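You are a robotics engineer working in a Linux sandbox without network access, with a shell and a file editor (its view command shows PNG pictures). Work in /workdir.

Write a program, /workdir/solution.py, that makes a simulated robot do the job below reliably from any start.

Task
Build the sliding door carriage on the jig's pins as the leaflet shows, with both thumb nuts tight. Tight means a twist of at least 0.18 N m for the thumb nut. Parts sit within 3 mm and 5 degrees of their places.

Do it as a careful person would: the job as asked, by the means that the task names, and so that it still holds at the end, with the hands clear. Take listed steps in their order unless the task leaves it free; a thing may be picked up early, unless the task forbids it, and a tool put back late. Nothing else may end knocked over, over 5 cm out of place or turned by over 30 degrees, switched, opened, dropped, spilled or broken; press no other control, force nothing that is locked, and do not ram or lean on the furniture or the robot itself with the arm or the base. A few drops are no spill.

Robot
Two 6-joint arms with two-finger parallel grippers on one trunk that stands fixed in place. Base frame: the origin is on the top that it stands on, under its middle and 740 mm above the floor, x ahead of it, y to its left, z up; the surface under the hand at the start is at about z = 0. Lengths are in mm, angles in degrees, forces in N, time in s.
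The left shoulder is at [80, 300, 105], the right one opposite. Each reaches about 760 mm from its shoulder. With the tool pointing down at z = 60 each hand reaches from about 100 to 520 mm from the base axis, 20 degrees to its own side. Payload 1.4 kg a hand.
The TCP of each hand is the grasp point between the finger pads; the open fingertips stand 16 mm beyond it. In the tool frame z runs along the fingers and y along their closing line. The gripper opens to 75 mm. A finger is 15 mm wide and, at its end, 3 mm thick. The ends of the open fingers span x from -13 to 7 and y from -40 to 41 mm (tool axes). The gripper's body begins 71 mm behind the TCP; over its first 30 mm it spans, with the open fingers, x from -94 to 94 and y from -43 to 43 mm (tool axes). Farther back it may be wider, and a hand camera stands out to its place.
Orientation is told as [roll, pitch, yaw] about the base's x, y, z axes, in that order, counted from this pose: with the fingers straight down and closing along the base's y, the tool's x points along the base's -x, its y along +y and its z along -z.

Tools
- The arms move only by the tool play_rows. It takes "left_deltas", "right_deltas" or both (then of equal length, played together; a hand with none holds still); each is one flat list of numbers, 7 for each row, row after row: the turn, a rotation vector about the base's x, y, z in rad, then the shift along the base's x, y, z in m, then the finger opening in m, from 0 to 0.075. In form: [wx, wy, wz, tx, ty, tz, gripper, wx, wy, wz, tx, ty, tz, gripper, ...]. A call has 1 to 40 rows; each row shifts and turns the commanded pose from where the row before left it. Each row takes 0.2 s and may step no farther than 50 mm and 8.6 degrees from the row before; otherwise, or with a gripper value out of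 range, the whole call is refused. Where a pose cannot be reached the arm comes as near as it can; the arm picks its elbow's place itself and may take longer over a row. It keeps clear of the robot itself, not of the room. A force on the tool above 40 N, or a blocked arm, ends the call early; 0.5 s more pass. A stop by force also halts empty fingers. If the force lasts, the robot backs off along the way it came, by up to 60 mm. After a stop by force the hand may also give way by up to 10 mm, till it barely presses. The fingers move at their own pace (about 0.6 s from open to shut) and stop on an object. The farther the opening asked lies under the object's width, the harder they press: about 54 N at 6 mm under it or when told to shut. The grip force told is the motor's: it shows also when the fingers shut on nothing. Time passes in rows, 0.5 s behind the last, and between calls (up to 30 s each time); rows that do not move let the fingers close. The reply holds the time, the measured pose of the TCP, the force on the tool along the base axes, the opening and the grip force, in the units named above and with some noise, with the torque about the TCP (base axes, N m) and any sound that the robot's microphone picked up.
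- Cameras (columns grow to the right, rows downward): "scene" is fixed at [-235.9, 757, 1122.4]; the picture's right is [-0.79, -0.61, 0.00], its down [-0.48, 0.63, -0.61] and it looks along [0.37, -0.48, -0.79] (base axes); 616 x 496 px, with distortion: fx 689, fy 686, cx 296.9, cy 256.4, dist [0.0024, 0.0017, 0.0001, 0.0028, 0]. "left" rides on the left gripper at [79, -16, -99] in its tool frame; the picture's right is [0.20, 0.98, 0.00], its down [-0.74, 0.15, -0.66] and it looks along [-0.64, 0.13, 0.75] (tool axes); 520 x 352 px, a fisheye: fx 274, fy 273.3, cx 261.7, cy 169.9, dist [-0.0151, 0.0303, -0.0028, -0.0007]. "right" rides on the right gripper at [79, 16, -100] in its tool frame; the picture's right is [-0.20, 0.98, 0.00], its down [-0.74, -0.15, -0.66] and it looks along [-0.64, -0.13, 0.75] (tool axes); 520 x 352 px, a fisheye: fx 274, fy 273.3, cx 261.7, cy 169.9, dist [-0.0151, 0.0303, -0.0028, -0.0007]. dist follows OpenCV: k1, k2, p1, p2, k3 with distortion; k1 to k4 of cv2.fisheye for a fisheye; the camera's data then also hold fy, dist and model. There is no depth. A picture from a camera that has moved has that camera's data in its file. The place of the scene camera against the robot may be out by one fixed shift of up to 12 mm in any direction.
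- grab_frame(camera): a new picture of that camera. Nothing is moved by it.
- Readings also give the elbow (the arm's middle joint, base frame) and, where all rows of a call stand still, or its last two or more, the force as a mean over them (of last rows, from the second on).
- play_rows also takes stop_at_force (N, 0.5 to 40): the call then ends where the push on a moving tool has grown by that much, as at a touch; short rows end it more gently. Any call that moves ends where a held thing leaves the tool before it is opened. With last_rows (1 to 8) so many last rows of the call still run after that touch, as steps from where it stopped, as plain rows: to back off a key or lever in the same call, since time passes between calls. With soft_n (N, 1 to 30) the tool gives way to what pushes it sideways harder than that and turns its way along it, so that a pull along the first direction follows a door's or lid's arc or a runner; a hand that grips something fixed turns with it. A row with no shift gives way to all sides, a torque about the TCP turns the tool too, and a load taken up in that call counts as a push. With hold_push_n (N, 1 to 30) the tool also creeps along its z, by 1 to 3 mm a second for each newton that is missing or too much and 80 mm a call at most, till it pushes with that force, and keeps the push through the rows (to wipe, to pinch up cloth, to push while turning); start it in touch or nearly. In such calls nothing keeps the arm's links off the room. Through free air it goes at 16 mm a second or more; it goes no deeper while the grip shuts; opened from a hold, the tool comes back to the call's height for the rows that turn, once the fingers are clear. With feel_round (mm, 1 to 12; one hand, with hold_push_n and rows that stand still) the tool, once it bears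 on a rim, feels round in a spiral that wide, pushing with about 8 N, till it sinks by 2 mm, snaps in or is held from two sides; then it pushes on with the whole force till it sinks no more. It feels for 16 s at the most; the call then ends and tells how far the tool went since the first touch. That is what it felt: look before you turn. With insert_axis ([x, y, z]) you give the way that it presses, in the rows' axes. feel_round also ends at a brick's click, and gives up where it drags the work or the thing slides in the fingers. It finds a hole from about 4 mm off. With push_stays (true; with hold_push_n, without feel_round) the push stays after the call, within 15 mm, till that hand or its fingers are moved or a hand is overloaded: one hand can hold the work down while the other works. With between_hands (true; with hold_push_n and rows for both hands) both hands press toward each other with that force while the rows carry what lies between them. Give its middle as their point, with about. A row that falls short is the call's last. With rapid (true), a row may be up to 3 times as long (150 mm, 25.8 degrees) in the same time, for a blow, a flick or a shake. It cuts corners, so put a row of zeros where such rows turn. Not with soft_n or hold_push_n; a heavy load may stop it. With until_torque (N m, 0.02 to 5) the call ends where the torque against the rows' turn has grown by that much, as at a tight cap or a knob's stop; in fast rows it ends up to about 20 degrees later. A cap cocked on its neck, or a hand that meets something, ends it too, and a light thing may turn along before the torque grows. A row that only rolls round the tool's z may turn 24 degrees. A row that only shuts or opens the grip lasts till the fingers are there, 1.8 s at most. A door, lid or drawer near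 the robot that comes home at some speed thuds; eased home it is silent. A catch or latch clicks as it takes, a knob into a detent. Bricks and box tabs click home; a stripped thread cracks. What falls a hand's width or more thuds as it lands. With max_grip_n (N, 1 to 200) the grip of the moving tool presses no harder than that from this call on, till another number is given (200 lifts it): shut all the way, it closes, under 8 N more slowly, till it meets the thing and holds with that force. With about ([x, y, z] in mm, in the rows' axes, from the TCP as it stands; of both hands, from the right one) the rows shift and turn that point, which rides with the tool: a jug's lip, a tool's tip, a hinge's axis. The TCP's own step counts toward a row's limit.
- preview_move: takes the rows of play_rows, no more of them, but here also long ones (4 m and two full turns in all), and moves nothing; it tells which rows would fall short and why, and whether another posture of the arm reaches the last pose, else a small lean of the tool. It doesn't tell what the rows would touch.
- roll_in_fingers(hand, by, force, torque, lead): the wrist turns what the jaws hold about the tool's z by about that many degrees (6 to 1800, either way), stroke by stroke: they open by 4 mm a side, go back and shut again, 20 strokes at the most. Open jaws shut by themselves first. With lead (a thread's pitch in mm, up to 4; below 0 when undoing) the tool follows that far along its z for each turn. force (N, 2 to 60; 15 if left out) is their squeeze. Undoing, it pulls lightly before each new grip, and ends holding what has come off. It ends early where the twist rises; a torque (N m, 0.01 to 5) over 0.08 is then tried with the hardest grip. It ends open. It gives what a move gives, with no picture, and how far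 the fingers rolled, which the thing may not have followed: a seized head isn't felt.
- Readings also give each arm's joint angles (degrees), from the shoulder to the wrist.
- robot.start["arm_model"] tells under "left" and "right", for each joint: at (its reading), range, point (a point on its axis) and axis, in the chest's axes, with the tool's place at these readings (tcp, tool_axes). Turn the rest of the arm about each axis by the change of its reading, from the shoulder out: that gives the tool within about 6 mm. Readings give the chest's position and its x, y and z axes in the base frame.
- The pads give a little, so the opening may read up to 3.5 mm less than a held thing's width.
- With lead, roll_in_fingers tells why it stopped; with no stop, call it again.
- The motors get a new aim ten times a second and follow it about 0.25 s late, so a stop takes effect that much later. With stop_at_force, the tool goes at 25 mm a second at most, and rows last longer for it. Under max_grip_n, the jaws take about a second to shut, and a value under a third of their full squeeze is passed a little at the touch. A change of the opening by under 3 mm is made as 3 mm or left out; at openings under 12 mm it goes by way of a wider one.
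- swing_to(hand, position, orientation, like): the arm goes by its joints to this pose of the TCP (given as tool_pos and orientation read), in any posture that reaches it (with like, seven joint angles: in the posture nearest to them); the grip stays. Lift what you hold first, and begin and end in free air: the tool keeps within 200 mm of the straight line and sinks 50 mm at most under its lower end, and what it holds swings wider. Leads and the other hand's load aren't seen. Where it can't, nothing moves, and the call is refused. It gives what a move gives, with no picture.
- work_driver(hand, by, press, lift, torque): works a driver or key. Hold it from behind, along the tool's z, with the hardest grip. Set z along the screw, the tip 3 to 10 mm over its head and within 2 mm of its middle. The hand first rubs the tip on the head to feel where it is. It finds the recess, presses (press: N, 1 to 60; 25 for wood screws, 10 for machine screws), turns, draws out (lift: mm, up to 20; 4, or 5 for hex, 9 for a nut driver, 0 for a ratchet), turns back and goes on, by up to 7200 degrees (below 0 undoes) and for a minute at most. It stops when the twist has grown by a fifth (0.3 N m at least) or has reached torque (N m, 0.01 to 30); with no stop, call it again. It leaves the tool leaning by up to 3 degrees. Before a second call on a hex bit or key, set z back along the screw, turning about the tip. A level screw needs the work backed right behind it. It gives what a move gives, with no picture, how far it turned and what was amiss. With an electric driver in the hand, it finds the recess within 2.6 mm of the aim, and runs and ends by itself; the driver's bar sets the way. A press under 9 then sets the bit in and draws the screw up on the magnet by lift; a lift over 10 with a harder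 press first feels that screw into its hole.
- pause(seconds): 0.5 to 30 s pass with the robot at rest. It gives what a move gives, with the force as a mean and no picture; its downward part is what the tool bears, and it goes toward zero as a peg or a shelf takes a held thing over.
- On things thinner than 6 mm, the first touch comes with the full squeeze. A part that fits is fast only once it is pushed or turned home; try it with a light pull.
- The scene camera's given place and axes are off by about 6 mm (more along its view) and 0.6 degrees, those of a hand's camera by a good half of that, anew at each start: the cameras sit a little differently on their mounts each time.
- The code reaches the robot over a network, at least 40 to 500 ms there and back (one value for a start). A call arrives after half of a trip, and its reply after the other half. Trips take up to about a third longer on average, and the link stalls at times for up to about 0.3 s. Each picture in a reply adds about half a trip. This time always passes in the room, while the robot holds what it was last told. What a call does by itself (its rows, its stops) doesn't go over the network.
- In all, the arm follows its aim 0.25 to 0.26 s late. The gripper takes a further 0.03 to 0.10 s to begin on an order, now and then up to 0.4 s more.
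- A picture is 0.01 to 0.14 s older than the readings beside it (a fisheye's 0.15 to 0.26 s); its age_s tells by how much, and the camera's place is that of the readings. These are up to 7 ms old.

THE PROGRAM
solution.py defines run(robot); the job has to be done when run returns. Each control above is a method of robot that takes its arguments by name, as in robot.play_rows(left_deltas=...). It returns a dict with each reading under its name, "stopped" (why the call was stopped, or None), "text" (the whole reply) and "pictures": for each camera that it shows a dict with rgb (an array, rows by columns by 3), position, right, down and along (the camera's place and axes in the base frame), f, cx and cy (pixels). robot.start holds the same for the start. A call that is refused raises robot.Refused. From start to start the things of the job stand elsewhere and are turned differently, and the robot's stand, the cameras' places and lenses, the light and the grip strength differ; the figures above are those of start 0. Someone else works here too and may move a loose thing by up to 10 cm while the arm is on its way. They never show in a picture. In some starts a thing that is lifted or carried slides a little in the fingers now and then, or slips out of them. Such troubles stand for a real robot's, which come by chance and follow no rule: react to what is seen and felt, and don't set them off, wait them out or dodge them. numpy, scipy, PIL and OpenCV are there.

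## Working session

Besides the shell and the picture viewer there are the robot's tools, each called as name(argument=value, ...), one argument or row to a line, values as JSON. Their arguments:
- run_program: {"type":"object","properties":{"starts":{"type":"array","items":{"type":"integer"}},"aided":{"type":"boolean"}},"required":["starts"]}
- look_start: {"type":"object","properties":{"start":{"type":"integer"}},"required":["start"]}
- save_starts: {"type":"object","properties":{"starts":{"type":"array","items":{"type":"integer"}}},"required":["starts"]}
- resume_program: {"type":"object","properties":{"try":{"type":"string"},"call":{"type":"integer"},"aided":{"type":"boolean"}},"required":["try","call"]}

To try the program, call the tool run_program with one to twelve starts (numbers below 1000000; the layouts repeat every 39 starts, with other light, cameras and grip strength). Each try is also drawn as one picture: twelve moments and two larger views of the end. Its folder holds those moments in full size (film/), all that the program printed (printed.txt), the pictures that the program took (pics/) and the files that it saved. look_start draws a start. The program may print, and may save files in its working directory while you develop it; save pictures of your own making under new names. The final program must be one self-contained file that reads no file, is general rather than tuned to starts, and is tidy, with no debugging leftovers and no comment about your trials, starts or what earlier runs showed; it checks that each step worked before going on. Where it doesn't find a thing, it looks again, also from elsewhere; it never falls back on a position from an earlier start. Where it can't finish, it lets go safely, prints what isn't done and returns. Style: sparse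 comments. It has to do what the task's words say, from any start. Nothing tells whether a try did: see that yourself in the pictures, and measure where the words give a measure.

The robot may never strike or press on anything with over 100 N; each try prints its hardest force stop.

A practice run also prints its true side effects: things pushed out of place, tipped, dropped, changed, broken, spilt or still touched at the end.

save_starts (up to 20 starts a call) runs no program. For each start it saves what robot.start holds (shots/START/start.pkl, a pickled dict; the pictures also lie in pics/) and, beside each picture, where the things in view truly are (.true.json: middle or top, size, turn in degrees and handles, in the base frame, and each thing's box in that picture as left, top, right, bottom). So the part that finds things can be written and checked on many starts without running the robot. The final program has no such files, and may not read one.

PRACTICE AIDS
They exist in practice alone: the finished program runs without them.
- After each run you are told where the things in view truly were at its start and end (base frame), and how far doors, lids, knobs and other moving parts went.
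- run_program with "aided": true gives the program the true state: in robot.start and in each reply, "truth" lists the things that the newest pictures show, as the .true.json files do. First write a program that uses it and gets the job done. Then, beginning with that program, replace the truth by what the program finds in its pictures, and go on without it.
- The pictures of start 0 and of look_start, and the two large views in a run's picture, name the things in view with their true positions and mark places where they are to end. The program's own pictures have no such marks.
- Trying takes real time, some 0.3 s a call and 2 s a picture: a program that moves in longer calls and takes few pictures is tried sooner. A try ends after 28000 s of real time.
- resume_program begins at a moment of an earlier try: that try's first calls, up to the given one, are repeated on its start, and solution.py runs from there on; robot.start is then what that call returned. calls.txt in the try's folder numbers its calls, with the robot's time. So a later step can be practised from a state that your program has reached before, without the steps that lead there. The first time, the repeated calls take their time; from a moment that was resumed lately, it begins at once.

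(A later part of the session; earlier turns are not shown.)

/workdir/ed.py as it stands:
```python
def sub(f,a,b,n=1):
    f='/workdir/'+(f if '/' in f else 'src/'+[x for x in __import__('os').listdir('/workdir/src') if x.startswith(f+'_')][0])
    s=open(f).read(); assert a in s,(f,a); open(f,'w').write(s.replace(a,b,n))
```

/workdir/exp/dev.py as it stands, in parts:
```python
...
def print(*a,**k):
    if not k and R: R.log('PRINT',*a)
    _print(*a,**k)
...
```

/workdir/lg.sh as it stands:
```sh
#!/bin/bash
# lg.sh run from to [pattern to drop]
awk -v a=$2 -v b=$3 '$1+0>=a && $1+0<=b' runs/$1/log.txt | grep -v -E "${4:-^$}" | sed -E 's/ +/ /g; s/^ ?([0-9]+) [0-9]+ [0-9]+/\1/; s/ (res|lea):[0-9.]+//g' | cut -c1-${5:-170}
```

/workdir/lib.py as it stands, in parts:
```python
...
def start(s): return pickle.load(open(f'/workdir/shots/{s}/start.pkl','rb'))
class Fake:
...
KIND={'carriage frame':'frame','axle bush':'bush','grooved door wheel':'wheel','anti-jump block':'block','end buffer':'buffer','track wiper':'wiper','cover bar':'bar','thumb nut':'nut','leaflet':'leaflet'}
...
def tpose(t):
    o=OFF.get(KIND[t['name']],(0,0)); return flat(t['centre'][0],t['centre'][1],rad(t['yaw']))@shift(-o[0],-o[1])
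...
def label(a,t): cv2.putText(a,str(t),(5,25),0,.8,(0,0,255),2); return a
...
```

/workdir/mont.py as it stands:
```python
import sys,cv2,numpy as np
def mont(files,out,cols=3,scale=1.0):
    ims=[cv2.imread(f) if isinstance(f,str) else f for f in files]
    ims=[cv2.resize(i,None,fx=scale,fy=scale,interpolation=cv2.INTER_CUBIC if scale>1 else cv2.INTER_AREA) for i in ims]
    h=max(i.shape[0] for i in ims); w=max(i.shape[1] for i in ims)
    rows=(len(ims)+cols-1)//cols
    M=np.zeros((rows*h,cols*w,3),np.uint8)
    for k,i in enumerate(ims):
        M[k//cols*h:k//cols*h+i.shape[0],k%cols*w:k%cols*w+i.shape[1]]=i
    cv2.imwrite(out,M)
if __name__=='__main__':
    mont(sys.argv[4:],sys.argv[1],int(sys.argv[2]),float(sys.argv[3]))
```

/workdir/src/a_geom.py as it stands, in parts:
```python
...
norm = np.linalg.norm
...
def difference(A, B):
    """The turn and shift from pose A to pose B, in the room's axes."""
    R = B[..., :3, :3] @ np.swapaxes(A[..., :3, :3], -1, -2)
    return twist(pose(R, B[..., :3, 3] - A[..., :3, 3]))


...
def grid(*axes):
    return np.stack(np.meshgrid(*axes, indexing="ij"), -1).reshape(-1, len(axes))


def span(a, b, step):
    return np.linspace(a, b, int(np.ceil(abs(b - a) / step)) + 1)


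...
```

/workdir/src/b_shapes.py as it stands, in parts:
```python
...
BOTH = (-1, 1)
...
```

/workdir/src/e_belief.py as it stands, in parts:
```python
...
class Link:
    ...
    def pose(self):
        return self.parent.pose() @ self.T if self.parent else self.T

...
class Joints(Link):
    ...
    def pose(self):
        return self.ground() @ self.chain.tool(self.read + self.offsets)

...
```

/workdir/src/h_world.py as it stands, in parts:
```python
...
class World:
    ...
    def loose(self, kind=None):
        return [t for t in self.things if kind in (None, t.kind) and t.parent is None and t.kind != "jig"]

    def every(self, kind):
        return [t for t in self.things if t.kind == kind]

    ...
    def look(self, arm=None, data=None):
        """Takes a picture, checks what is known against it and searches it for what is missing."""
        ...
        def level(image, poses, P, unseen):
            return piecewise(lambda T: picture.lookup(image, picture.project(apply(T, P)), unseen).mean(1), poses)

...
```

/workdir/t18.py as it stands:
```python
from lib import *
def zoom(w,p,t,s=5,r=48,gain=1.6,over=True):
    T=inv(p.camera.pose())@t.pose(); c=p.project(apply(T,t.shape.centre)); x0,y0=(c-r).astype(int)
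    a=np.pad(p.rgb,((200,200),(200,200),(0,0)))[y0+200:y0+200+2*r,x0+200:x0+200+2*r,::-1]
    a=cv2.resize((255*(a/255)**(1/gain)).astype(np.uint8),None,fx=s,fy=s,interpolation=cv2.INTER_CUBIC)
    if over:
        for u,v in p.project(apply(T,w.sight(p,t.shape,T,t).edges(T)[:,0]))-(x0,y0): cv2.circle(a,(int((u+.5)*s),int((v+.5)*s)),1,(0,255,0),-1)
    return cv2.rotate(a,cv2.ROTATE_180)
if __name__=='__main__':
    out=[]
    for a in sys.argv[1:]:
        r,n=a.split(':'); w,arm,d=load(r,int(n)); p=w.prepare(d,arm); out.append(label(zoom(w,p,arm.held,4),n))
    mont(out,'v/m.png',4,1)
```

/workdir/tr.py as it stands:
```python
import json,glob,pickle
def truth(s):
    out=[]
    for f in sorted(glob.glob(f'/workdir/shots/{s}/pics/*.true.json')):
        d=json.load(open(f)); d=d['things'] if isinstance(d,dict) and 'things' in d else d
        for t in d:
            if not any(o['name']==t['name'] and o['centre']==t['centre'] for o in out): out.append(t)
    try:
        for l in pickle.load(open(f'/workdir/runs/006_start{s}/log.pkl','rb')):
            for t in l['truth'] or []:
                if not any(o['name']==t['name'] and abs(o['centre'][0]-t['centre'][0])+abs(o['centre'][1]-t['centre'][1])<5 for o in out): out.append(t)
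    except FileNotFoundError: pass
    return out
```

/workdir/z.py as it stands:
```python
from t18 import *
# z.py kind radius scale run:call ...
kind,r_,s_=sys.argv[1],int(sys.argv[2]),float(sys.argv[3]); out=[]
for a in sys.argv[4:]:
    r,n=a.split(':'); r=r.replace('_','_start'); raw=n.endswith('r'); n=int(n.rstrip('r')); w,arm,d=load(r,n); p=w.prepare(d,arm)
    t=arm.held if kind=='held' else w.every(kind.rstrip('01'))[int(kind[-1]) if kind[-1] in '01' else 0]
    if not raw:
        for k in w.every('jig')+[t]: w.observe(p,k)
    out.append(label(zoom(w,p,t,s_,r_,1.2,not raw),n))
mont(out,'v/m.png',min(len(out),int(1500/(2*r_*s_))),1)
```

save_starts(
  starts=[47,64,69,76,77,45,86,103,116,115],
)

```text
shots/47: start.pkl, pics/000_scene.true.json, pics/000_right.true.json, pics/000_left.true.json
shots/64: start.pkl, pics/000_scene.true.json, pics/000_right.true.json, pics/000_left.true.json
shots/69: start.pkl, pics/000_scene.true.json, pics/000_right.true.json, pics/000_left.true.json
shots/76: start.pkl, pics/000_scene.true.json, pics/000_right.true.json, pics/000_left.true.json
shots/77: start.pkl, pics/000_scene.true.json, pics/000_right.true.json, pics/000_left.true.json
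shots/45: start.pkl, pics/000_scene.true.json, pics/000_right.true.json, pics/000_left.true.json
shots/86: start.pkl, pics/000_scene.true.json, pics/000_right.true.json, pics/000_left.true.json
shots/103: start.pkl, pics/000_scene.true.json, pics/000_right.true.json, pics/000_left.true.json
shots/116: start.pkl, pics/000_scene.true.json, pics/000_right.true.json, pics/000_left.true.json
shots/115: start.pkl, pics/000_scene.true.json, pics/000_right.true.json, pics/000_left.true.json
```

```bash
cd /workdir; export OMP_NUM_THREADS=1 OPENBLAS_NUM_THREADS=1; python3 - <<'E'
from lib import *
out=[]
for s in (8,47,86,25,64,103,30,69,37,76,115,38,77,116,45):
    st=start(s); p=st['pictures']['scene']; l=[t for t in truth(s) if t['name']=='leaflet']
    print(s,np.round(p['position']),round(p['f']),np.round(st['left_tool_pos']),l[0]['centre'] if l else '')
    out.append(label(np.array(p['rgb'])[...,::-1].copy(),s))
mont(out,'v/m.png',5,.55)
E
```

```text
8 [ -716. -1038.  1139.] 689 [397. 297. 117.] [563.0, -18.0, 133.0]
47 [-294.  807. 1164.] 689 [396. 297. 117.] [563.0, -18.0, 133.0]
86 [  35.  288. 1117.] 553 [397. 297. 117.] [563.0, -18.0, 133.0]
25 [1289. -270.  900.] 689 [388. 221. 128.] [417.0, 358.0, 133.0]
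64 [1033. -219.  658.] 505 [388. 221. 128.] [417.0, 358.0, 133.0]
103 [1256. -392.  905.] 689 [388. 221. 128.] [417.0, 358.0, 133.0]
30 [  -1. -766. 1150.] 689 [398. 296. 108.] [646.0, 27.0, 133.0]
69 [-206. -690. 1129.] 689 [398. 296. 108.] [646.0, 27.0, 133.0]
37 [ -68. 1090.  447.] 614 [395. 297. 117.] [630.0, 314.0, 133.0]
76 [-186.  148. 1441.] 683 [395. 297. 117.] [630.0, 314.0, 133.0]
115 [  54.  143. 1146.] 462 [395. 297. 117.] [630.0, 314.0, 133.0]
38 [-316.  285.  705.] 556 [396. 297. 120.] [454.0, -364.0, 133.0]
77 [1064.  372.  710.] 544 [396. 297. 120.] [454.0, -364.0, 133.0]
116 [1135.  319.  636.] 552 [396. 297. 120.] [454.0, -364.0, 133.0]
45 [-287.  620.  653.] 617 [395. 297. 117.] [588.0, 69.0, 133.0]
```

View /workdir/v/m.png

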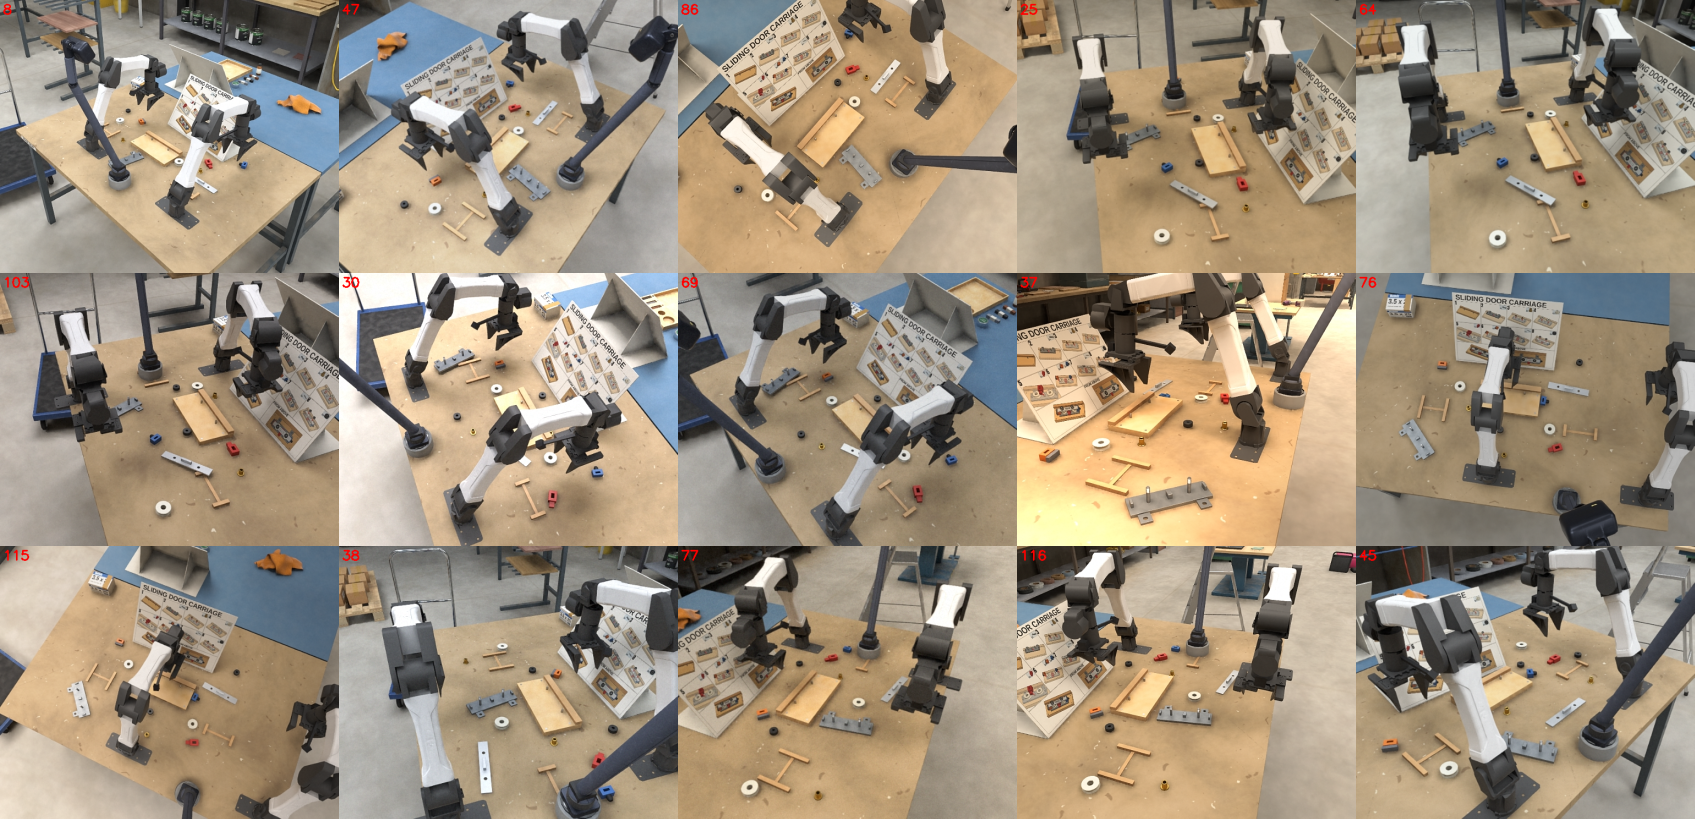

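save_starts(
  starts=[156,157,158,159,160,161,162,163,164,165,166,167,168,169,170,171,172,173,174,175],
)

```text
shots/156: start.pkl, pics/000_scene.true.json, pics/000_right.true.json, pics/000_left.true.json
shots/157: start.pkl, pics/000_scene.true.json, pics/000_right.true.json, pics/000_left.true.json
shots/158: start.pkl, pics/000_scene.true.json, pics/000_right.true.json, pics/000_left.true.json
shots/159: start.pkl, pics/000_scene.true.json, pics/000_right.true.json, pics/000_left.true.json
shots/160: start.pkl, pics/000_scene.true.json, pics/000_right.true.json, pics/000_left.true.json
shots/161: start.pkl, pics/000_scene.true.json, pics/000_right.true.json, pics/000_left.true.json
shots/162: start.pkl, pics/000_scene.true.json, pics/000_right.true.json, pics/000_left.true.json
shots/163: start.pkl, pics/000_scene.true.json, pics/000_right.true.json, pics/000_left.true.json
shots/164: start.pkl, pics/000_scene.true.json, pics/000_right.true.json, pics/000_left.true.json
shots/165: start.pkl, pics/000_scene.true.json, pics/000_right.true.json, pics/000_left.true.json
shots/166: start.pkl, pics/000_scene.true.json, pics/000_right.true.json, pics/000_left.true.json
shots/167: start.pkl, pics/000_scene.true.json, pics/000_right.true.json, pics/000_left.true.json
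shots/168: start.pkl, pics/000_scene.true.json, pics/000_right.true.json, pics/000_left.true.json
shots/169: start.pkl, pics/000_scene.true.json, pics/000_right.true.json, pics/000_left.true.json
shots/170: start.pkl, pics/000_scene.true.json, pics/000_right.true.json, pics/000_left.true.json
shots/171: start.pkl, pics/000_scene.true.json, pics/000_right.true.json, pics/000_left.true.json
shots/172: start.pkl, pics/000_scene.true.json, pics/000_right.true.json, pics/000_left.true.json
shots/173: start.pkl, pics/000_scene.true.json, pics/000_right.true.json, pics/000_left.true.json
shots/174: start.pkl, pics/000_scene.true.json, pics/000_right.true.json, pics/000_left.true.json
shots/175: start.pkl, pics/000_scene.true.json, pics/000_right.true.json, pics/000_left.true.json
```

save_starts(
  starts=[176,177,178,179,180,181,182,183,184,185,186,187,188,189,190,191,192,193,194,220],
)

```text
shots/176: start.pkl, pics/000_scene.true.json, pics/000_right.true.json, pics/000_left.true.json
shots/177: start.pkl, pics/000_scene.true.json, pics/000_right.true.json, pics/000_left.true.json
shots/178: start.pkl, pics/000_scene.true.json, pics/000_right.true.json, pics/000_left.true.json
shots/179: start.pkl, pics/000_scene.true.json, pics/000_right.true.json, pics/000_left.true.json
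shots/180: start.pkl, pics/000_scene.true.json, pics/000_right.true.json, pics/000_left.true.json
shots/181: start.pkl, pics/000_scene.true.json, pics/000_right.true.json, pics/000_left.true.json
shots/182: start.pkl, pics/000_scene.true.json, pics/000_right.true.json, pics/000_left.true.json
shots/183: start.pkl, pics/000_scene.true.json, pics/000_right.true.json, pics/000_left.true.json
shots/184: start.pkl, pics/000_scene.true.json, pics/000_right.true.json, pics/000_left.true.json
shots/185: start.pkl, pics/000_scene.true.json, pics/000_right.true.json, pics/000_left.true.json
shots/186: start.pkl, pics/000_scene.true.json, pics/000_right.true.json, pics/000_left.true.json
shots/187: start.pkl, pics/000_scene.true.json, pics/000_right.true.json, pics/000_left.true.json
shots/188: start.pkl, pics/000_scene.true.json, pics/000_right.true.json, pics/000_left.true.json
shots/189: start.pkl, pics/000_scene.true.json, pics/000_right.true.json, pics/000_left.true.json
shots/190: start.pkl, pics/000_scene.true.json, pics/000_right.true.json, pics/000_left.true.json
shots/191: start.pkl, pics/000_scene.true.json, pics/000_right.true.json, pics/000_left.true.json
shots/192: start.pkl, pics/000_scene.true.json, pics/000_right.true.json, pics/000_left.true.json
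shots/193: start.pkl, pics/000_scene.true.json, pics/000_right.true.json, pics/000_left.true.json
shots/194: start.pkl, pics/000_scene.true.json, pics/000_right.true.json, pics/000_left.true.json
shots/220: start.pkl, pics/000_scene.true.json, pics/000_right.true.json, pics/000_left.true.json
```

```bash
cd /workdir; export OMP_NUM_THREADS=1 OPENBLAS_NUM_THREADS=1; cat > e1.py <<'E'
from ed import sub
sub('h','''                beyond = max(level(printed, T[None], P, 0)[0] for P in beside)
''','')
sub('h',''' - max(beyond - 0.25, 0), T))''',''', T))''')
sub('h','''        beside = [grid([s * 245], span(20, 290, 55), [0]) for s in BOTH] + [grid(span(-190, 190, 64), [330], [0])]
''','''        beside = np.vstack([grid([-245, 245], span(20, 290, 55), [0]), grid(span(-190, 190, 64), [330], [0])])
''')
sub('h','np.vstack(beside)','beside')
E
python3 e1.py; cat > t31.py <<'E'
from lib import *
o=[]
for s in map(int,sys.argv[1:]):
    f=Fake(s); w=World(f); w.look(data=f.start['pictures']['scene'])
    tr=truth(s%39)+truth(s); l=[t for t in tr if t['name']=='leaflet']
    r='-(%.2f)'%w.dbg
    if w.every('leaflet') and l:
        e=difference(tpose(l[0]),w.every('leaflet')[0].parent.pose()); r='%.0f%s'%(norm(e[3:5]),'!!!' if norm(e[3:5])>45 else '')
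    bad=[t.kind+('' if t.sure else '?') for t in w.loose() if min([norm(tpose(u)[:2,3]-t.pose()[:2,3]) for u in tr if KIND.get(u['name'])==t.kind])>50]
    o.append('%d: %s %s%d %s'%(s,r,'J' if w.every('jig') else 'nojig ',len(w.loose()),' '.join(bad)))
print(' | '.join(o))
E
(python3 t31.py 5 8 30 31 47 64 69 76 77 45 86 103 116 115 $(seq 156 168) > a.txt & python3 t31.py $(seq 169 194) 220 > b.txt; wait); cat a.txt b.txt
```

```text
5: 15 J7 nut? nut? | 8: 39 J1  | 30: -(1.32) nojig 5  | 31: 15 J9  | 47: 17 J7  | 64: 7 J10  | 69: 2 nojig 7  | 76: 8 nojig 10 nut? | 77: 18 J7  | 45: -(1.28) J11  | 86: -(1.31) J6  | 103: 10 J8  | 116: 9 J9  | 115: 8 nojig 8 nut? | 156: 14 nojig 7  | 157: 5 J3  | 158: 12 J6  | 159: 7 J9 nut? | 160: 14 J4  | 161: 18 J6  | 162: 5 J6  | 163: 19 J10  | 164: 16 nojig 10  | 165: 13 J5  | 166: 12 J9  | 167: 11 nojig 5  | 168: 15 J9 
169: 5 J5 nut? | 170: 8 J6  | 171: 6 J6  | 172: 13 J4  | 173: 18 J6  | 174: 12 nojig 7  | 175: 13 nojig 7 nut? | 176: 16 nojig 9 nut? | 177: 8 J8  | 178: 7 J8  | 179: 6 J8  | 180: 12 J5  | 181: 4 J10  | 182: 15 nojig 8  | 183: 26 J5  | 184: 9 J9  | 185: 23 J7  | 186: -(1.28) nojig 7  | 187: -(1.33) nojig 2  | 188: 13 J5  | 189: 15 J9 nut? | 190: -(1.40) J9  | 191: 10 J6  | 192: 17 nojig 5  | 193: 8 nojig 9  | 194: 11 J9  | 220: 5 J10 
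```

```bash
cd /workdir; python3 - <<'E'
from ed import sub
sub('h','''        self.dbg=rating
        if rating > 1.33:''','''        if rating > (1.36 if picture.fisheye else 1.25):''')
E
grep -n DROP runs/016_start3/log.txt | cut -c1-120; a=$(grep 'DROP bar' runs/016_start3/log.txt | awk '{print $1}'); ./lg.sh 016_start3 $a $((a+50)) '  at |descended' 150 | head -60
```

```text
51:  66   142   13 DROP frame 0 [ 28. -42.  82.] [340.  39.  82.]
101: 116   215   21 DROP bush 50 [-97. -35.  92.] [348. 164.  92.]
380: 446   658   56 DROP bar 0 [ 44. -15.  84.] [367.  25.  84.]
446 DROP bar 0 [ 44. -15. 84.] [367. 25. 84.]
447 grip 19.2 -> 19.2 [ 0.9 -0.2 0.2] 0.1
447 PRINT Mishap while fitting the bar: test drop
447 forget bar [367. 25. 84.] 0
448 look s nut:0.80 nut:0.82 
450 any bar [298. 4. 0.] 1.59 up [-0.16 0.02 0.99]
450 any bar [291. 11. 0.] 1.51 up [-0.06 0.02 1. ]
450 FALLEN bar [300. 16. 14.] up [-0.16 0.01 0.99] 0.6734070044379433
450 look l jig:0.82 fra:0.85 blo:0.97 buf:0.93 whe:0.81 whe:0.61 nut:0.85 bar:0.67 
450 plan bar 0.34 left [300.4 15.7 14.5] tilt 0 w8/24 seat [ 0. 0. 27.]
452 look l jig:0.94 fra:0.89 bar:0.78 blo:0.97 wip:0.92 whe:0.89 whe:0.80 nut:0.69 
452 any bar [300. 16. 14.] 1.58 up [-0.19 -0. 0.98]
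452 plan bar 0.21 left [300.2 15.5 14.1] tilt 0 w8/24 seat [ 0. 0. 27.]
454 look l jig:0.95 fra:0.88 bar:0.84 blo:0.97 wip:0.94 whe:0.93 whe:0.84 nut:0.65 
454 any bar [300. 15. 14.] 1.41 up [-0.24 -0.18 0.95]
459 grip 0.0 -> 0.0 [ 0.5 0.3 -0.5] 39.4
459 PRINT Mishap while fitting the bar: the grip missed
460 plan bar 0.90 left [300.2 15.5 14.1] tilt 0 w36/52 seat [ 0. 0. 27.]
462 look l jig:0.89 bar:0.69 blo:0.89 buf:0.80 whe:0.82 whe:0.59 nut:0.71 
462 any bar [301. 16. 13.] 1.42 up [-0.17 -0.01 0.98]
462 plan bar 0.77 left [301. 15.6 13.4] tilt 0 w36/52 seat [ 0. 0. 27.]
464 look l jig:0.90 bar:0.69 blo:0.89 buf:0.81 whe:0.84 whe:0.69 nut:0.73 
464 any bar [301. 16. 13.] 1.28 up [-0.17 -0.02 0.98]
468 grip 28.0 -> 28.1 [-0.1 0.7 0.1] 0.1
468 PRINT Mishap while fitting the bar: the grip missed
469 plan bar 0.97 left [301. 15.6 13.4] tilt 0 w36/52 seat [ 0. 0. 27.]
471 look l bar:0.59 buf:0.88 whe:0.64 nut:0.72 
471 any bar [300. 16. 14.] 1.45 up [-0.02 -0.03 1. ]
471 plan bar 0.81 left [300. 15.6 13.9] tilt 0 w36/52 seat [ 0. 0. 27.]
473 look l bar:0.72 buf:0.89 whe:0.56 
473 any bar [300. 16. 14.] 1.58 up [-0.09 0.03 1. ]
477 grip 28.0 -> 28.1 [-0.9 0.3 0.3] 0.0
477 PRINT Mishap while fitting the bar: the grip missed
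478 plan bar 1.14 right [299.9 15.7 13.9] tilt 16 w8/24 seat [ 0. 0. 27.]
485 look r jig:0.89 fra:0.70 bar:0.72 blo:0.86 wip:0.88 buf:0.87 whe:0.92 whe:0.78 nut:0.58 
485 any bar [300. 15. 14.] 1.67 up [-0.13 0.03 0.99]
485 plan bar 0.98 right [300.1 15.4 14.1] tilt 16 w8/24 seat [ 0. 0. 27.]
487 look r jig:0.89 bar:0.78 blo:0.90 wip:0.82 buf:0.93 whe:0.90 whe:0.78 nut:0.46 
487 any bar [300. 15. 14.] 1.69 up [-0.15 0.02 0.99]
491 grip 0.0 -> 0.0 [ 0.6 -0.5 0.4] 34.7
491 PRINT Mishap while fitting the bar: the grip missed
492 plan bar 1.46 right [300.1 15.3 14.2] tilt 23 w36/52 seat [ 0. 0. 27.]
494 look r jig:0.77 bar:0.77 blo:0.82 buf:0.71 whe:0.65 whe:0.79 nut:0.72 
494 any bar [300. 16. 14.] 1.59 up [-0.19 -0.03 0.98]
494 plan bar 1.32 right [300.5 15.9 14.3] tilt 23 w36/52 seat [ 0. 0. 27.]
496 look r jig:0.76 bar:0.78 blo:0.84 buf:0.67 whe:0.52 whe:0.75 nut:0.68 
496 any bar [300. 16. 14.] 1.69 up [-0.17 0. 0.98]
```

```bash
cd /workdir; export OMP_NUM_THREADS=1 OPENBLAS_NUM_THREADS=1; a=$(grep 'DROP bar' runs/016_start8/log.txt | awk '{print $1}'); ./lg.sh 016_start8 $a $((a+22)) '  at |descended' 150 | head -24; python3 z.py bar 110 2.2 016_3:452r 016_3:464r 016_3:487r
```

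```text
607 DROP bar 0 [ 5. -64. 84.] [221. 77. 84.]
608 grip 19.2 -> 19.4 [ 1. 0. -1.] 0.1
608 PRINT Mishap while fitting the bar: test drop
608 forget bar [221. 77. 84.] 0
609 look s blo:0.75 
611 any bar [194. 86. 0.] 1.49 up [-0.06 -0.06 1. ]
611 any bar [193. 83. 0.] 1.49 up [-0.06 -0.06 1. ]
611 any bar [196. 71. 0.] 1.49 up [-0.05 -0.05 1. ]
611 look r jig:0.87 fra:0.88 blo:0.86 wip:0.91 buf:0.89 whe:0.82 whe:0.70 
614 any bar [191. 77. 0.] 1.63 up [-0. 0.01 1. ]
614 FALLEN bar [186. 77. 12.] up [0. 0. 1.] 0.6881026804668473
614 look r jig:0.83 wip:0.92 whe:0.55 bar:0.69 
615 look s bar:0.61 blo:0.72 wip:0.71 whe:0.80 
615 plan bar 0.27 left [185.9 77. 11.6] tilt 0 w8/24 seat [ 0. 0. 27.]
620 look l jig:0.88 fra:0.88 bar:0.78 blo:0.91 wip:0.95 whe:0.78 whe:0.33 
620 any bar [185. 77. 12.] 1.74 up [-0.02 0. 1. ]
620 plan bar 0.10 left [185.3 76.9 12.2] tilt 0 w8/24 seat [ 0. 0. 27.]
622 look l jig:0.84 bar:0.76 blo:0.90 wip:0.96 whe:0.74 whe:0.36 
622 any bar [185. 77. 12.] 1.71 up [-0.01 0. 1. ]
626 grip 0.0 -> 0.0 [-0.1 0.7 -0.2] 35.9
626 PRINT Mishap while fitting the bar: the grip missed
627 plan bar 0.36 right [185.2 76.9 12.1] tilt 8 w8/24 seat [ 0. 0. 27.]
```

View /workdir/v/m.png

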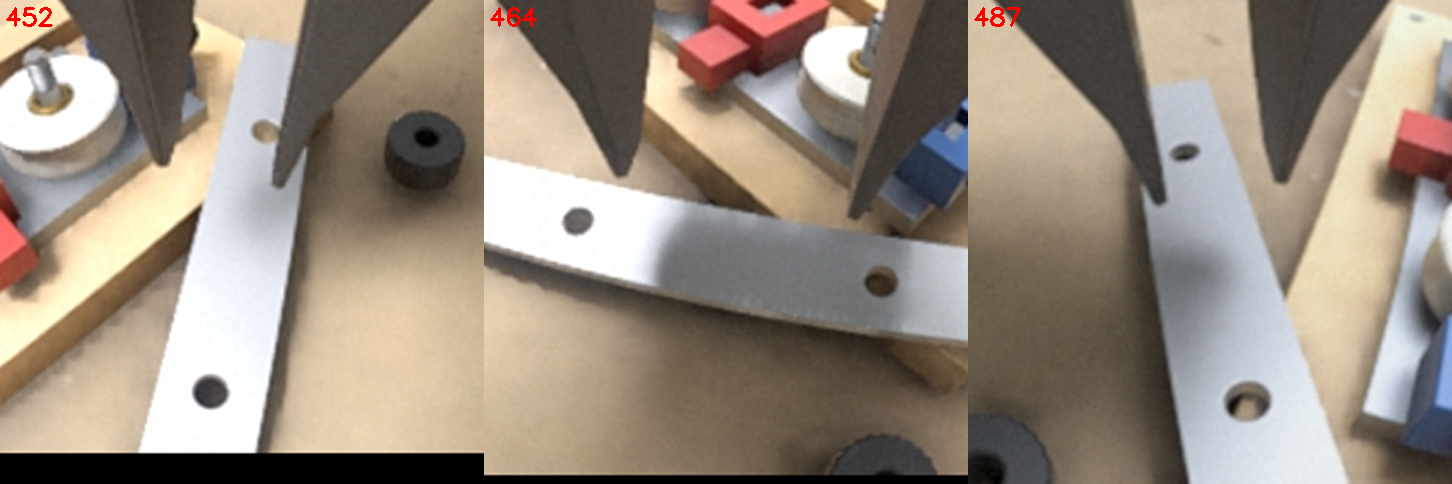

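```bash
cd /workdir; a=$(grep 'DROP buffer' runs/016_start11/log.txt | awk '{print $1}'); ./lg.sh 016_start11 $a $((a+40)) '  at |descended' 130 | head -36; echo; a=$(grep 'DROP bush' runs/016_start2/log.txt | awk '{print $1}'); ./lg.sh 016_start2 $a $((a+100)) '  at |descended| look|STOP' 130 | head -36
```

```text
359 DROP buffer 50 [ 99. -81. 101.] [309. -27. 101.]
360 grip 45.3 -> 45.4 [ 0.6 0.8 -0.5] 0.1
360 PRINT Mishap while fitting the buffer: test drop
360 forget buffer [310. -26. 102.] 0
361 look s bar:0.95 nut:0.80 
363 any buffer [285. 108. 0.] 0.93 up [-0. -0.01 1. ]
363 any buffer [290. 136. 0.] 1.24 up [-0.92 0.4 -0. ]
363 look r jig:0.83 fra:0.85 bar:0.88 blo:0.91 wip:0.87 whe:0.88 whe:0.94 nut:0.85 
365 any buffer [284. 106. 0.] 0.95 up [-0. 0. 1.]
365 any buffer [351. -15. 24.] 0.92 up [-0.07 0.28 0.96]
365 any buffer [255. -90. 6.] 0.85 up [ 0.99 -0.17 -0.01]
365 look r jig:0.88 fra:0.81 bar:0.92 blo:0.89 wip:0.75 whe:0.88 whe:0.90 nut:0.90 
366 look s bar:0.95 nut:0.80 
368 any buffer [283. 110. 0.] 1.15 up [ 0.99 -0.17 -0. ]
368 any buffer [352. -11. 26.] 0.90 up [ 1. -0.06 -0. ]
368 look r jig:0.80 fra:0.83 blo:0.88 whe:0.82 whe:0.90 
373 look l 
378 look r 
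380 look r 
382 any buffer [264. -85. 4.] 0.82 up [-0.06 -0.02 1. ]
382 any buffer [414. 108. 28.] 0.78 up [-0.97 -0.23 0.1 ]
382 any buffer [399. -8. 26.] 1.10 up [0. 0.94 0.33]
382 any buffer [377. -19. 24.] 0.92 up [-0.3 0.6 0.74]
382 look r jig:0.85 fra:0.80 bar:0.96 blo:0.86 wip:0.89 whe:0.92 whe:0.86 nut:0.77 
383 look s bar:0.95 nut:0.82 
385 any buffer [259. -99. 4.] 0.81 up [-0.05 0.2 0.98]
385 any buffer [414. -3. 18.] 0.99 up [-0.01 0.38 0.92]
385 look r jig:0.72 bar:0.93 nut:0.83 
387 look r 
389 look r 
394 look l 
397 look l 
398 look s jig:0.90 fra:0.74 bar:0.95 blo:0.87 wip:0.82 whe:0.88 whe:0.88 nut:0.88 nut:0.83 
399 look s jig:0.90 fra:0.74 bar:0.94 blo:0.86 wip:0.82 whe:0.88 whe:0.88 nut:0.88 nut:0.83 

66 DROP bush 50 [-93. -57. 92.] [321. 365. 92.]
67 grip 24.6 -> 24.6 [0.6 0.5 0.3] 0.1
67 PRINT Mishap while fitting the bush: test drop
67 forget bush [322. 365. 93.] 0
71 forget wiper [268. 378. 0.] 2
71 plant wiper [255. 374. -0.] 66 
71 plant bush [275. 379. -0.] 0 
71 plan bush 0.19 left [275.1 379.5 -0. ] tilt 0 w14/30 seat [43. 0. 8.]
73 any bush [275. 380. -0.] 1.19 up [ 0.08 -0.96 -0.27]
73 forget bush [275. 380. -0.] 0
73 FALLEN bush [282. 388. 10.] up [-0.02 -0.96 -0.27] 0.8380503283710335
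73 plan bush none
73 forget bush [173. 279. -0.] 0
73 forget bush [282. 388. 10.] 0
73 PRINT Mishap while fitting the bush: it is not found within reach
103 any bush [449. 387. 26.] 0.84 up [ 0.94 0.01 -0.35]
119 any bush [433. 406. 26.] 1.06 up [ 1. 0.06 -0.02]
119 any bush [404. 406. 14.] 0.72 up [ 0.01 0.93 -0.37]
119 FALLEN bush [423. 409. 34.] up [1. 0.02 0. ] 0.6577573000524132
120 plan bush 7.44 left [423. 408.6 34.1] tilt 90 w14/30 RELAY [150. -85. 8.]
122 any bush [344. 513. 10.] 0.51 up [-0.08 0.99 -0.07]
122 any bush [415. 314. 28.] 0.89 up [-0.9 -0.03 -0.44]
122 any bush [415. 357. 28.] 0.94 up [-0.91 -0.01 -0.42]
122 FALLEN bush [415. 355. 41.] up [-0.91 -0.04 -0.41] 0.5235652355571416
122 forget bush [423. 409. 34.] 1
122 any bush [415. 314. 28.] 0.89 up [-0.9 -0.04 -0.43]
122 any bush [344. 513. 10.] 0.48 up [-0.08 0.99 -0.07]
122 plan bush 2.23 left [415.4 355.3 41.2] tilt 70 w14/30 RELAY [207. 112. 7.]
124 any bush [465. 271. 0.] 0.23 up [-0.52 0.82 -0.25]
124 any bush [465. 402. 0.] 0.00 up [ 0.05 -0.03 1. ]
124 any bush [465. 364. 0.] 0.75 up [-0.62 -0.25 -0.74]
124 any bush [465. 207. 0.] 0.00 up [-0. -0. 1.]
124 forget bush [415. 355. 41.] 1
124 any bush [465. 271. 0.] 0.27 up [-0.83 0.51 -0.23]
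124 any bush [465. 402. 0.] 0.00 up [ 0.2 -0.16 0.97]
124 any bush [465. 364. 0.] 0.66 up [ 0.55 0.84 -0.03]
```

```bash
cd /workdir; ./lg.sh 016_start11 399 520 '  at |descended| look|STOP' 130 | head -30; python3 mont.py v/m.png 3 0.66 runs/016_start11/L0363.jpg runs/016_start11/L0365.jpg runs/016_start11/L0398.jpg runs/016_start2/L0071.jpg runs/016_start2/L0073.jpg runs/016_start2/L0119.jpg; ls runs/016_start11/ | grep -v -E '^[LW][0-9]' | head -20
```

```text
401 any buffer [284. 125. 0.] 1.41 up [-0.99 0.12 0. ]
401 any buffer [345. 10. 24.] 0.98 up [0.98 0.14 0.1 ]
401 any buffer [341. 90. 26.] 0.89 up [0.04 0.08 1. ]
401 FALLEN buffer [300. 124. 9.] up [-0.99 0.13 0.01] 0.8301992652614563
401 plan buffer 2.18 right [300.5 123.6 9. ] tilt 50 w34/50 RELAY [151. 94. 2.]
407 any buffer [300. 124. 9.] 1.48 up [ 0.99 -0.16 0.02]
407 forget buffer [300. 124. 9.] 0
407 FALLEN buffer [283. 126. 8.] up [ 0.99 -0.14 0.03] 0.913370230158407
407 plan buffer 5.61 left [283.1 125.9 8.1] tilt 80 w34/50 RELAY [264. 25. 6.]
413 any buffer [283. 126. 8.] 1.30 up [-0.99 0.14 0. ]
413 forget buffer [283. 126. 8.] 0
413 FALLEN buffer [300. 124. 9.] up [-0.99 0.14 0. ] 0.774522061886915
413 plan buffer 2.18 right [300.3 123.6 9. ] tilt 50 w34/50 RELAY [268. 64. 2.]
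419 any buffer [300. 124. 9.] 1.34 up [ 0.99 -0.13 0. ]
419 forget buffer [300. 124. 9.] 0
419 FALLEN buffer [282. 126. 9.] up [ 0.99 -0.13 -0. ] 0.7664180916469294
419 plan buffer 5.94 left [282.4 125.8 8.6] tilt 80 w34/50 RELAY [264. 25. 6.]
425 any buffer [282. 126. 9.] 1.28 up [-0.99 0.13 0. ]
425 forget buffer [282. 126. 9.] 0
425 FALLEN buffer [300. 124. 9.] up [-0.99 0.14 0. ] 0.7801247312226838
425 plan buffer 2.18 right [300.3 123.7 8.9] tilt 50 w34/50 RELAY [ 327. -425. 2.]
431 any buffer [300. 124. 9.] 1.37 up [ 0.99 -0.16 0. ]
431 forget buffer [300. 124. 9.] 0
431 FALLEN buffer [283. 126. 9.] up [ 0.99 -0.15 0.01] 0.8117221200034371
431 plan buffer 5.86 right [282.7 126.1 8.5] tilt 70 w34/50 RELAY [ 319. -392. 6.]
435 any buffer [282. 126. 9.] 1.49 up [ 0.99 -0.13 -0. ]
435 plan buffer 5.86 left [282.5 126.1 9.2] tilt 80 w34/50 RELAY [264. -3. 6.]
441 any buffer [282. 126. 9.] 1.29 up [-0.99 0.14 0. ]
441 forget buffer [282. 126. 9.] 0
441 FALLEN buffer [300. 124. 9.] up [-0.99 0.14 0.01] 0.7826412859253442
calls.txt
cp_181.gz
cp_242.gz
cp_318.gz
cp_345.gz
cp_45.gz
cp_94.gz
film
film.png
log.txt
pics
printed.txt
solution.py
```

View /workdir/v/m.png

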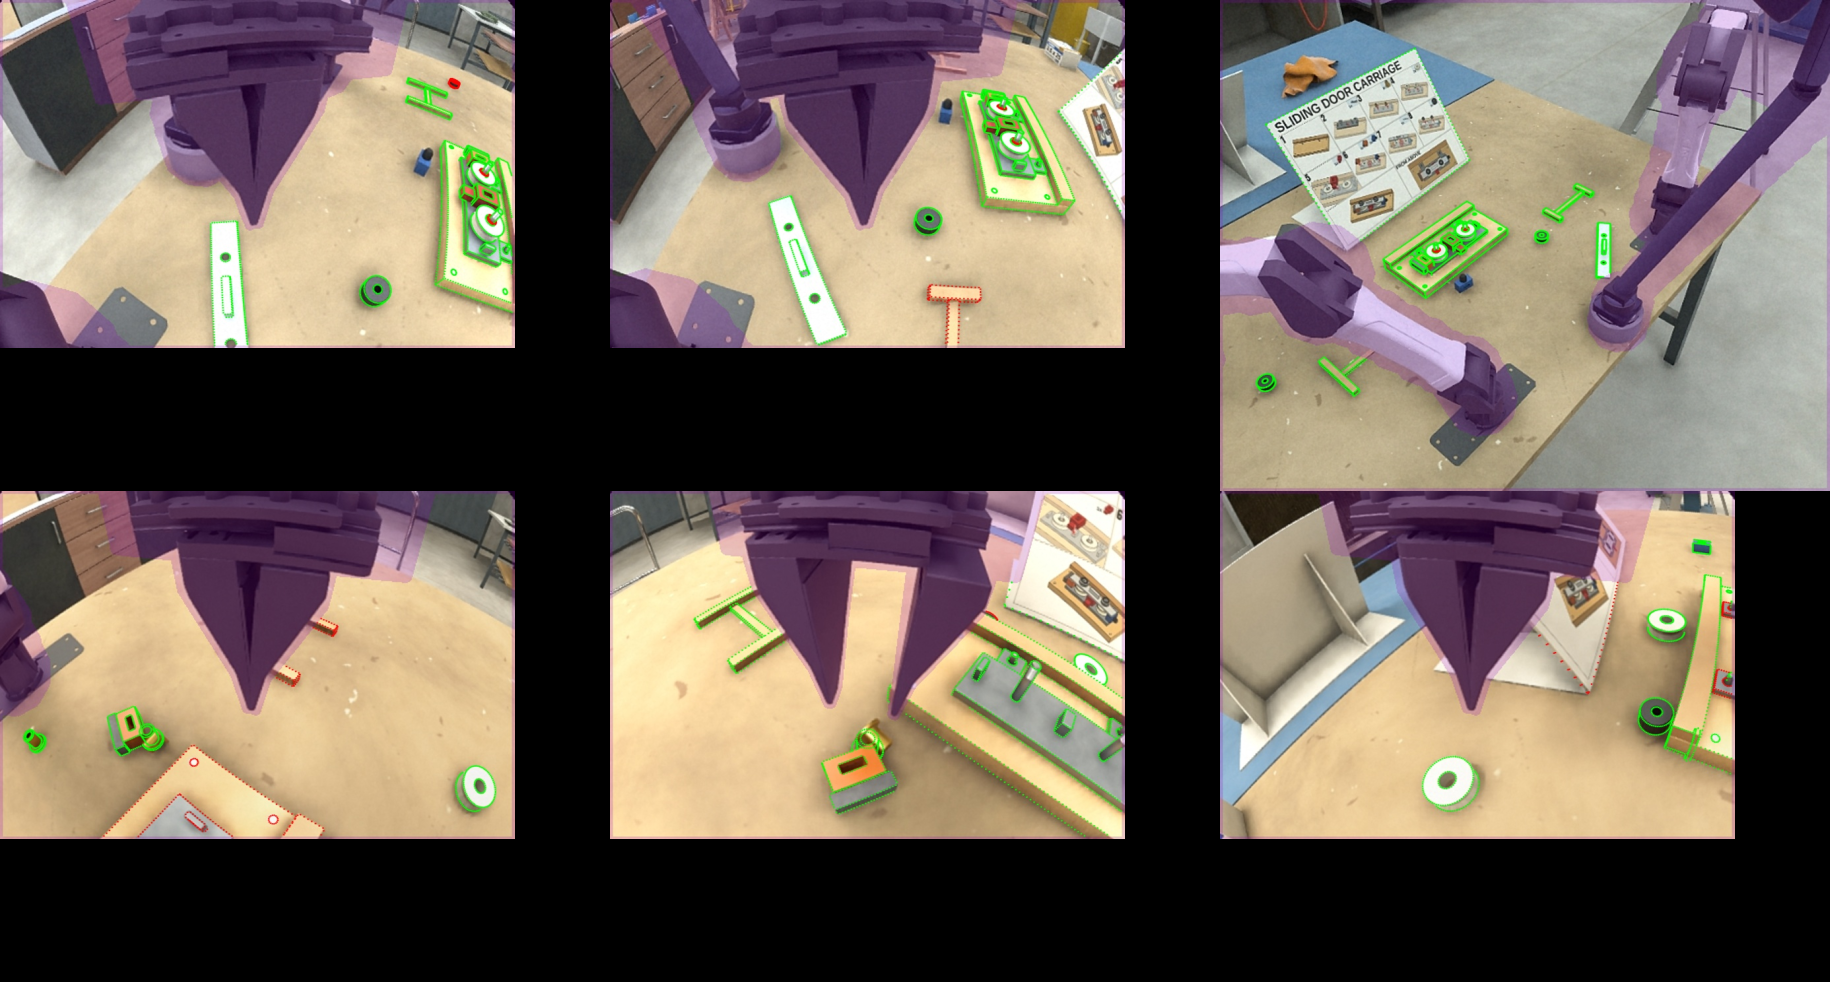

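```bash
cd /workdir; a=$(grep 'DROP nut' runs/016_start5/log.txt | awk '{print $1}'); ./lg.sh 016_start5 $a $((a+200)) '  at |descended| look|STOP' 130 | head -30; echo;  a=$(grep 'DROP wiper' runs/016_start8/log.txt | awk '{print $1}'); ./lg.sh 016_start8 $a $((a+100)) '  at |descended| look|STOP' 130 | head -36
```

```text
514 DROP nut 50 [ 91. -92. 94.] [ 288. -124. 94.]
515 grip 38.5 -> 38.6 [ 1. -0.3 -0.4] 0.1
515 PRINT Mishap while fitting the nut: test drop
515 forget nut [ 289. -126. 95.] 0
519 plant nut [ 244. -235. -0.] 0 
519 plan nut 0.22 right [ 243.8 -235.2 -0. ] tilt 0 w28/44 seat [43. 0. 38.]
524 any nut [ 245. -237. -0.] 1.49 up [0. 0. 1.]
524 plan nut 0.11 right [ 245.2 -237.4 -0. ] tilt 0 w28/38 seat [43. 0. 38.]
527 any nut [ 245. -238. -0.] 1.45 up [ 0.01 -0. 1. ]
532 grip 20.0 -> 26.2 [0.5 0. 0.6] 49.3
537 SLID nut [ 0.11 1.32 -0. ] [-0.49 0.09 1.62]
541 insert nut 6
544 home
547 homed -4.6
548 grip 43.2 -> 43.2 [-0.5 -0.3 -1.1] 0.0
550 PUT nut [44.86 -3.89 36.72] tilt 1.4 yaw 135.0
550 plan nut 0.73 right [476.4 -80.1 -0.2] tilt 8 w28/44 seat [-43. 0. 38.]
552 plan nut 0.72 right [476.4 -80.1 -0.2] tilt 8 w28/44 seat [-43. 0. 38.]
561 grip 20.0 -> 26.2 [0.3 0.9 0.5] 48.8
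568 insert nut 6
571 home
573 homed 0.5
574 grip 43.2 -> 43.2 [-0.1 0.3 0. ] 0.1
576 PUT nut [-43.31 0.39 38.27] tilt 0.2 yaw 105.0
578 END pics 125

463 DROP wiper 0 [-83. -48. 83.] [236. 164. 83.]
464 grip 45.4 -> 45.2 [-0.8 0.3 -0.2] 0.1
464 PRINT Mishap while fitting the wiper: test drop
464 forget wiper [236. 164. 83.] 0
465 plant wiper [111. 35. -0.] 124 ?
468 plan wiper 0.94 left [110.3 33.5 0. ] tilt 12 w34/50 seat [-77. 0. 8.]
471 any wiper [110. 34. 0.] 1.74 up [ 0. -0. 1.]
471 plan wiper 0.88 left [110.3 33.7 0. ] tilt 12 w34/50 seat [-77. 0. 8.]
474 any wiper [110. 34. 0.] 1.66 up [0. 0. 1.]
478 grip 26.0 -> 38.8 [ 1.4 -1.5 0.8] 50.6
478 PRINT Mishap while fitting the wiper: the grip missed
479 grip 48.8 -> 48.6 [0.5 0.6 0.9] 0.0
480 plan wiper 1.90 right [110.3 33.7 0. ] tilt 16 w34/50 RELAY [402. 56. 0.]
486 any wiper [110. 34. -0.] 1.75 up [0.01 0. 1. ]
486 plan wiper 2.55 left [109.9 34.1 -0. ] tilt 12 w34/50 seat [-77. 0. 8.]
492 any wiper [110. 34. 0.] 1.73 up [ 0.01 -0. 1. ]
492 plan wiper 2.38 left [109.7 33.8 0. ] tilt 12 w34/50 seat [-77. 0. 8.]
495 any wiper [110. 34. 0.] 1.66 up [-0. -0. 1.]
504 grip 26.0 -> 38.8 [ 0.5 0.7 -0.4] 50.4
504 PRINT Mishap while fitting the wiper: the grip missed
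505 grip 48.8 -> 48.6 [ 0.4 -0.4 -0.3] 0.2
506 plan wiper 2.57 left [109.8 33.7 0. ] tilt 23 w31/47 RELAY [150. 84. 0.]
509 any wiper [110. 34. 0.] 1.84 up [-0. 0.01 1. ]
509 plan wiper 2.44 left [109.9 33.5 0. ] tilt 23 w31/47 RELAY [150. 84. 0.]
512 any wiper [110. 34. 0.] 1.84 up [0. 0. 1.]
515 grip 23.0 -> 30.0 [ 0.6 -0.7 1.5] 50.3
519 home
524 homed -0.1
525 grip 47.0 -> 47.1 [0. 0.1 0.1] 0.1
526 PUT wiper [150. 84. 0.] tilt 0.0 yaw -120.0
526 plan wiper 0.27 left [150. 84. 0.] tilt 0 w34/50 seat [-77. 0. 8.]
529 plan wiper 0.16 left [149.6 83.9 -0. ] tilt 0 w34/50 seat [-77. 0. 8.]
536 grip 26.0 -> 33.4 [0.5 0.2 1.8] 50.0
544 insert wiper 12
549 home
553 homed -0.4
```

```bash
cd /workdir; export OMP_NUM_THREADS=1 OPENBLAS_NUM_THREADS=1; ./lg.sh 016_start5 532 552 '' 150;  python3 z.py nut1 55 3.3 016_5:527r 016_5:537r 016_5:541r 016_5:550r; cp v/m.png v/m1.png;  python3 z.py frame 110 3.3 016_5:568r 016_5:576r; python3 mont.py v/m.png 1 1 v/m1.png v/m.png
```

```text
532 grip 20.0 -> 26.2 [0.5 0. 0.6] 49.3
534 look r jig:0.87 bar:0.85 blo:0.85 buf:0.73 whe:0.85 nut:0.63 nut:0.47 held [ 0.12 0.56 -0. -0.01 0.04 0.33]
537 SLID nut [ 0.11 1.32 -0. ] [-0.49 0.09 1.62]
537 look r jig:0.79 fra:0.88 bar:0.78 blo:0.78 wip:0.75 buf:0.77 whe:0.86 nut:0.62 nut:0.67 held [ 0.19 1.43 -0. -1.2 0.15 2.69]
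540 descended [-0.73 0.54 -0.41] [-0.54 0.22 -0.18]
541 look r jig:0.86 bar:0.83 blo:0.85 wip:0.83 buf:0.85 whe:0.88 nut:0.76 nut:0.68 held [ 0.15 1.11 -0. -1.62 0.1 3.11]
541 insert nut 6
542 at [0.4 0.97 9.18] lag [0.02 0.29 1.19] F [1.8 1.3 1.4] w 26.2 1
543 at [-0.12 -0.18 7.32] lag [-0.07 0.04 0.46] F [ 1. 0.7 -1. ] w 26.2 1
543 descended [-0.48 0.33 -0.35] [-0.12 -0.18 -0.68]
544 at [-0.42 -0.08 0.97] lag [-0.47 -0.12 0.4 ] F [-0.2 -0.1 0.1] w 26.2 3
544 home
545 at [-0.13 0.03 -1.4 ] lag [-0.38 -0.1 1.02] F [-1.5 -1. -0.8] w 26.2 1
546 at [ 0.17 0.23 -4.56] lag [-0.14 0.07 0.83] F [-0.1 -0.6 0.4] w 26.2 1
547 at [-0.04 -0.14 -3.55] lag [-0.34 -0.33 -1.17] F [-1.2 -1.1 -1.1] w 26.2 1
547 homed -4.6
548 grip 43.2 -> 43.2 [-0.5 -0.3 -1.1] 0.0
550 look r jig:0.89 bar:0.81 blo:0.87 wip:0.79 buf:0.84 nut:0.50 
550 PUT nut [44.86 -3.89 36.72] tilt 1.4 yaw 135.0
550 plan nut 0.73 right [476.4 -80.1 -0.2] tilt 8 w28/44 seat [-43. 0. 38.]
552 look r jig:0.89 bar:0.93 wip:0.90 nut:0.83 
552 plan nut 0.72 right [476.4 -80.1 -0.2] tilt 8 w28/44 seat [-43. 0. 38.]
```

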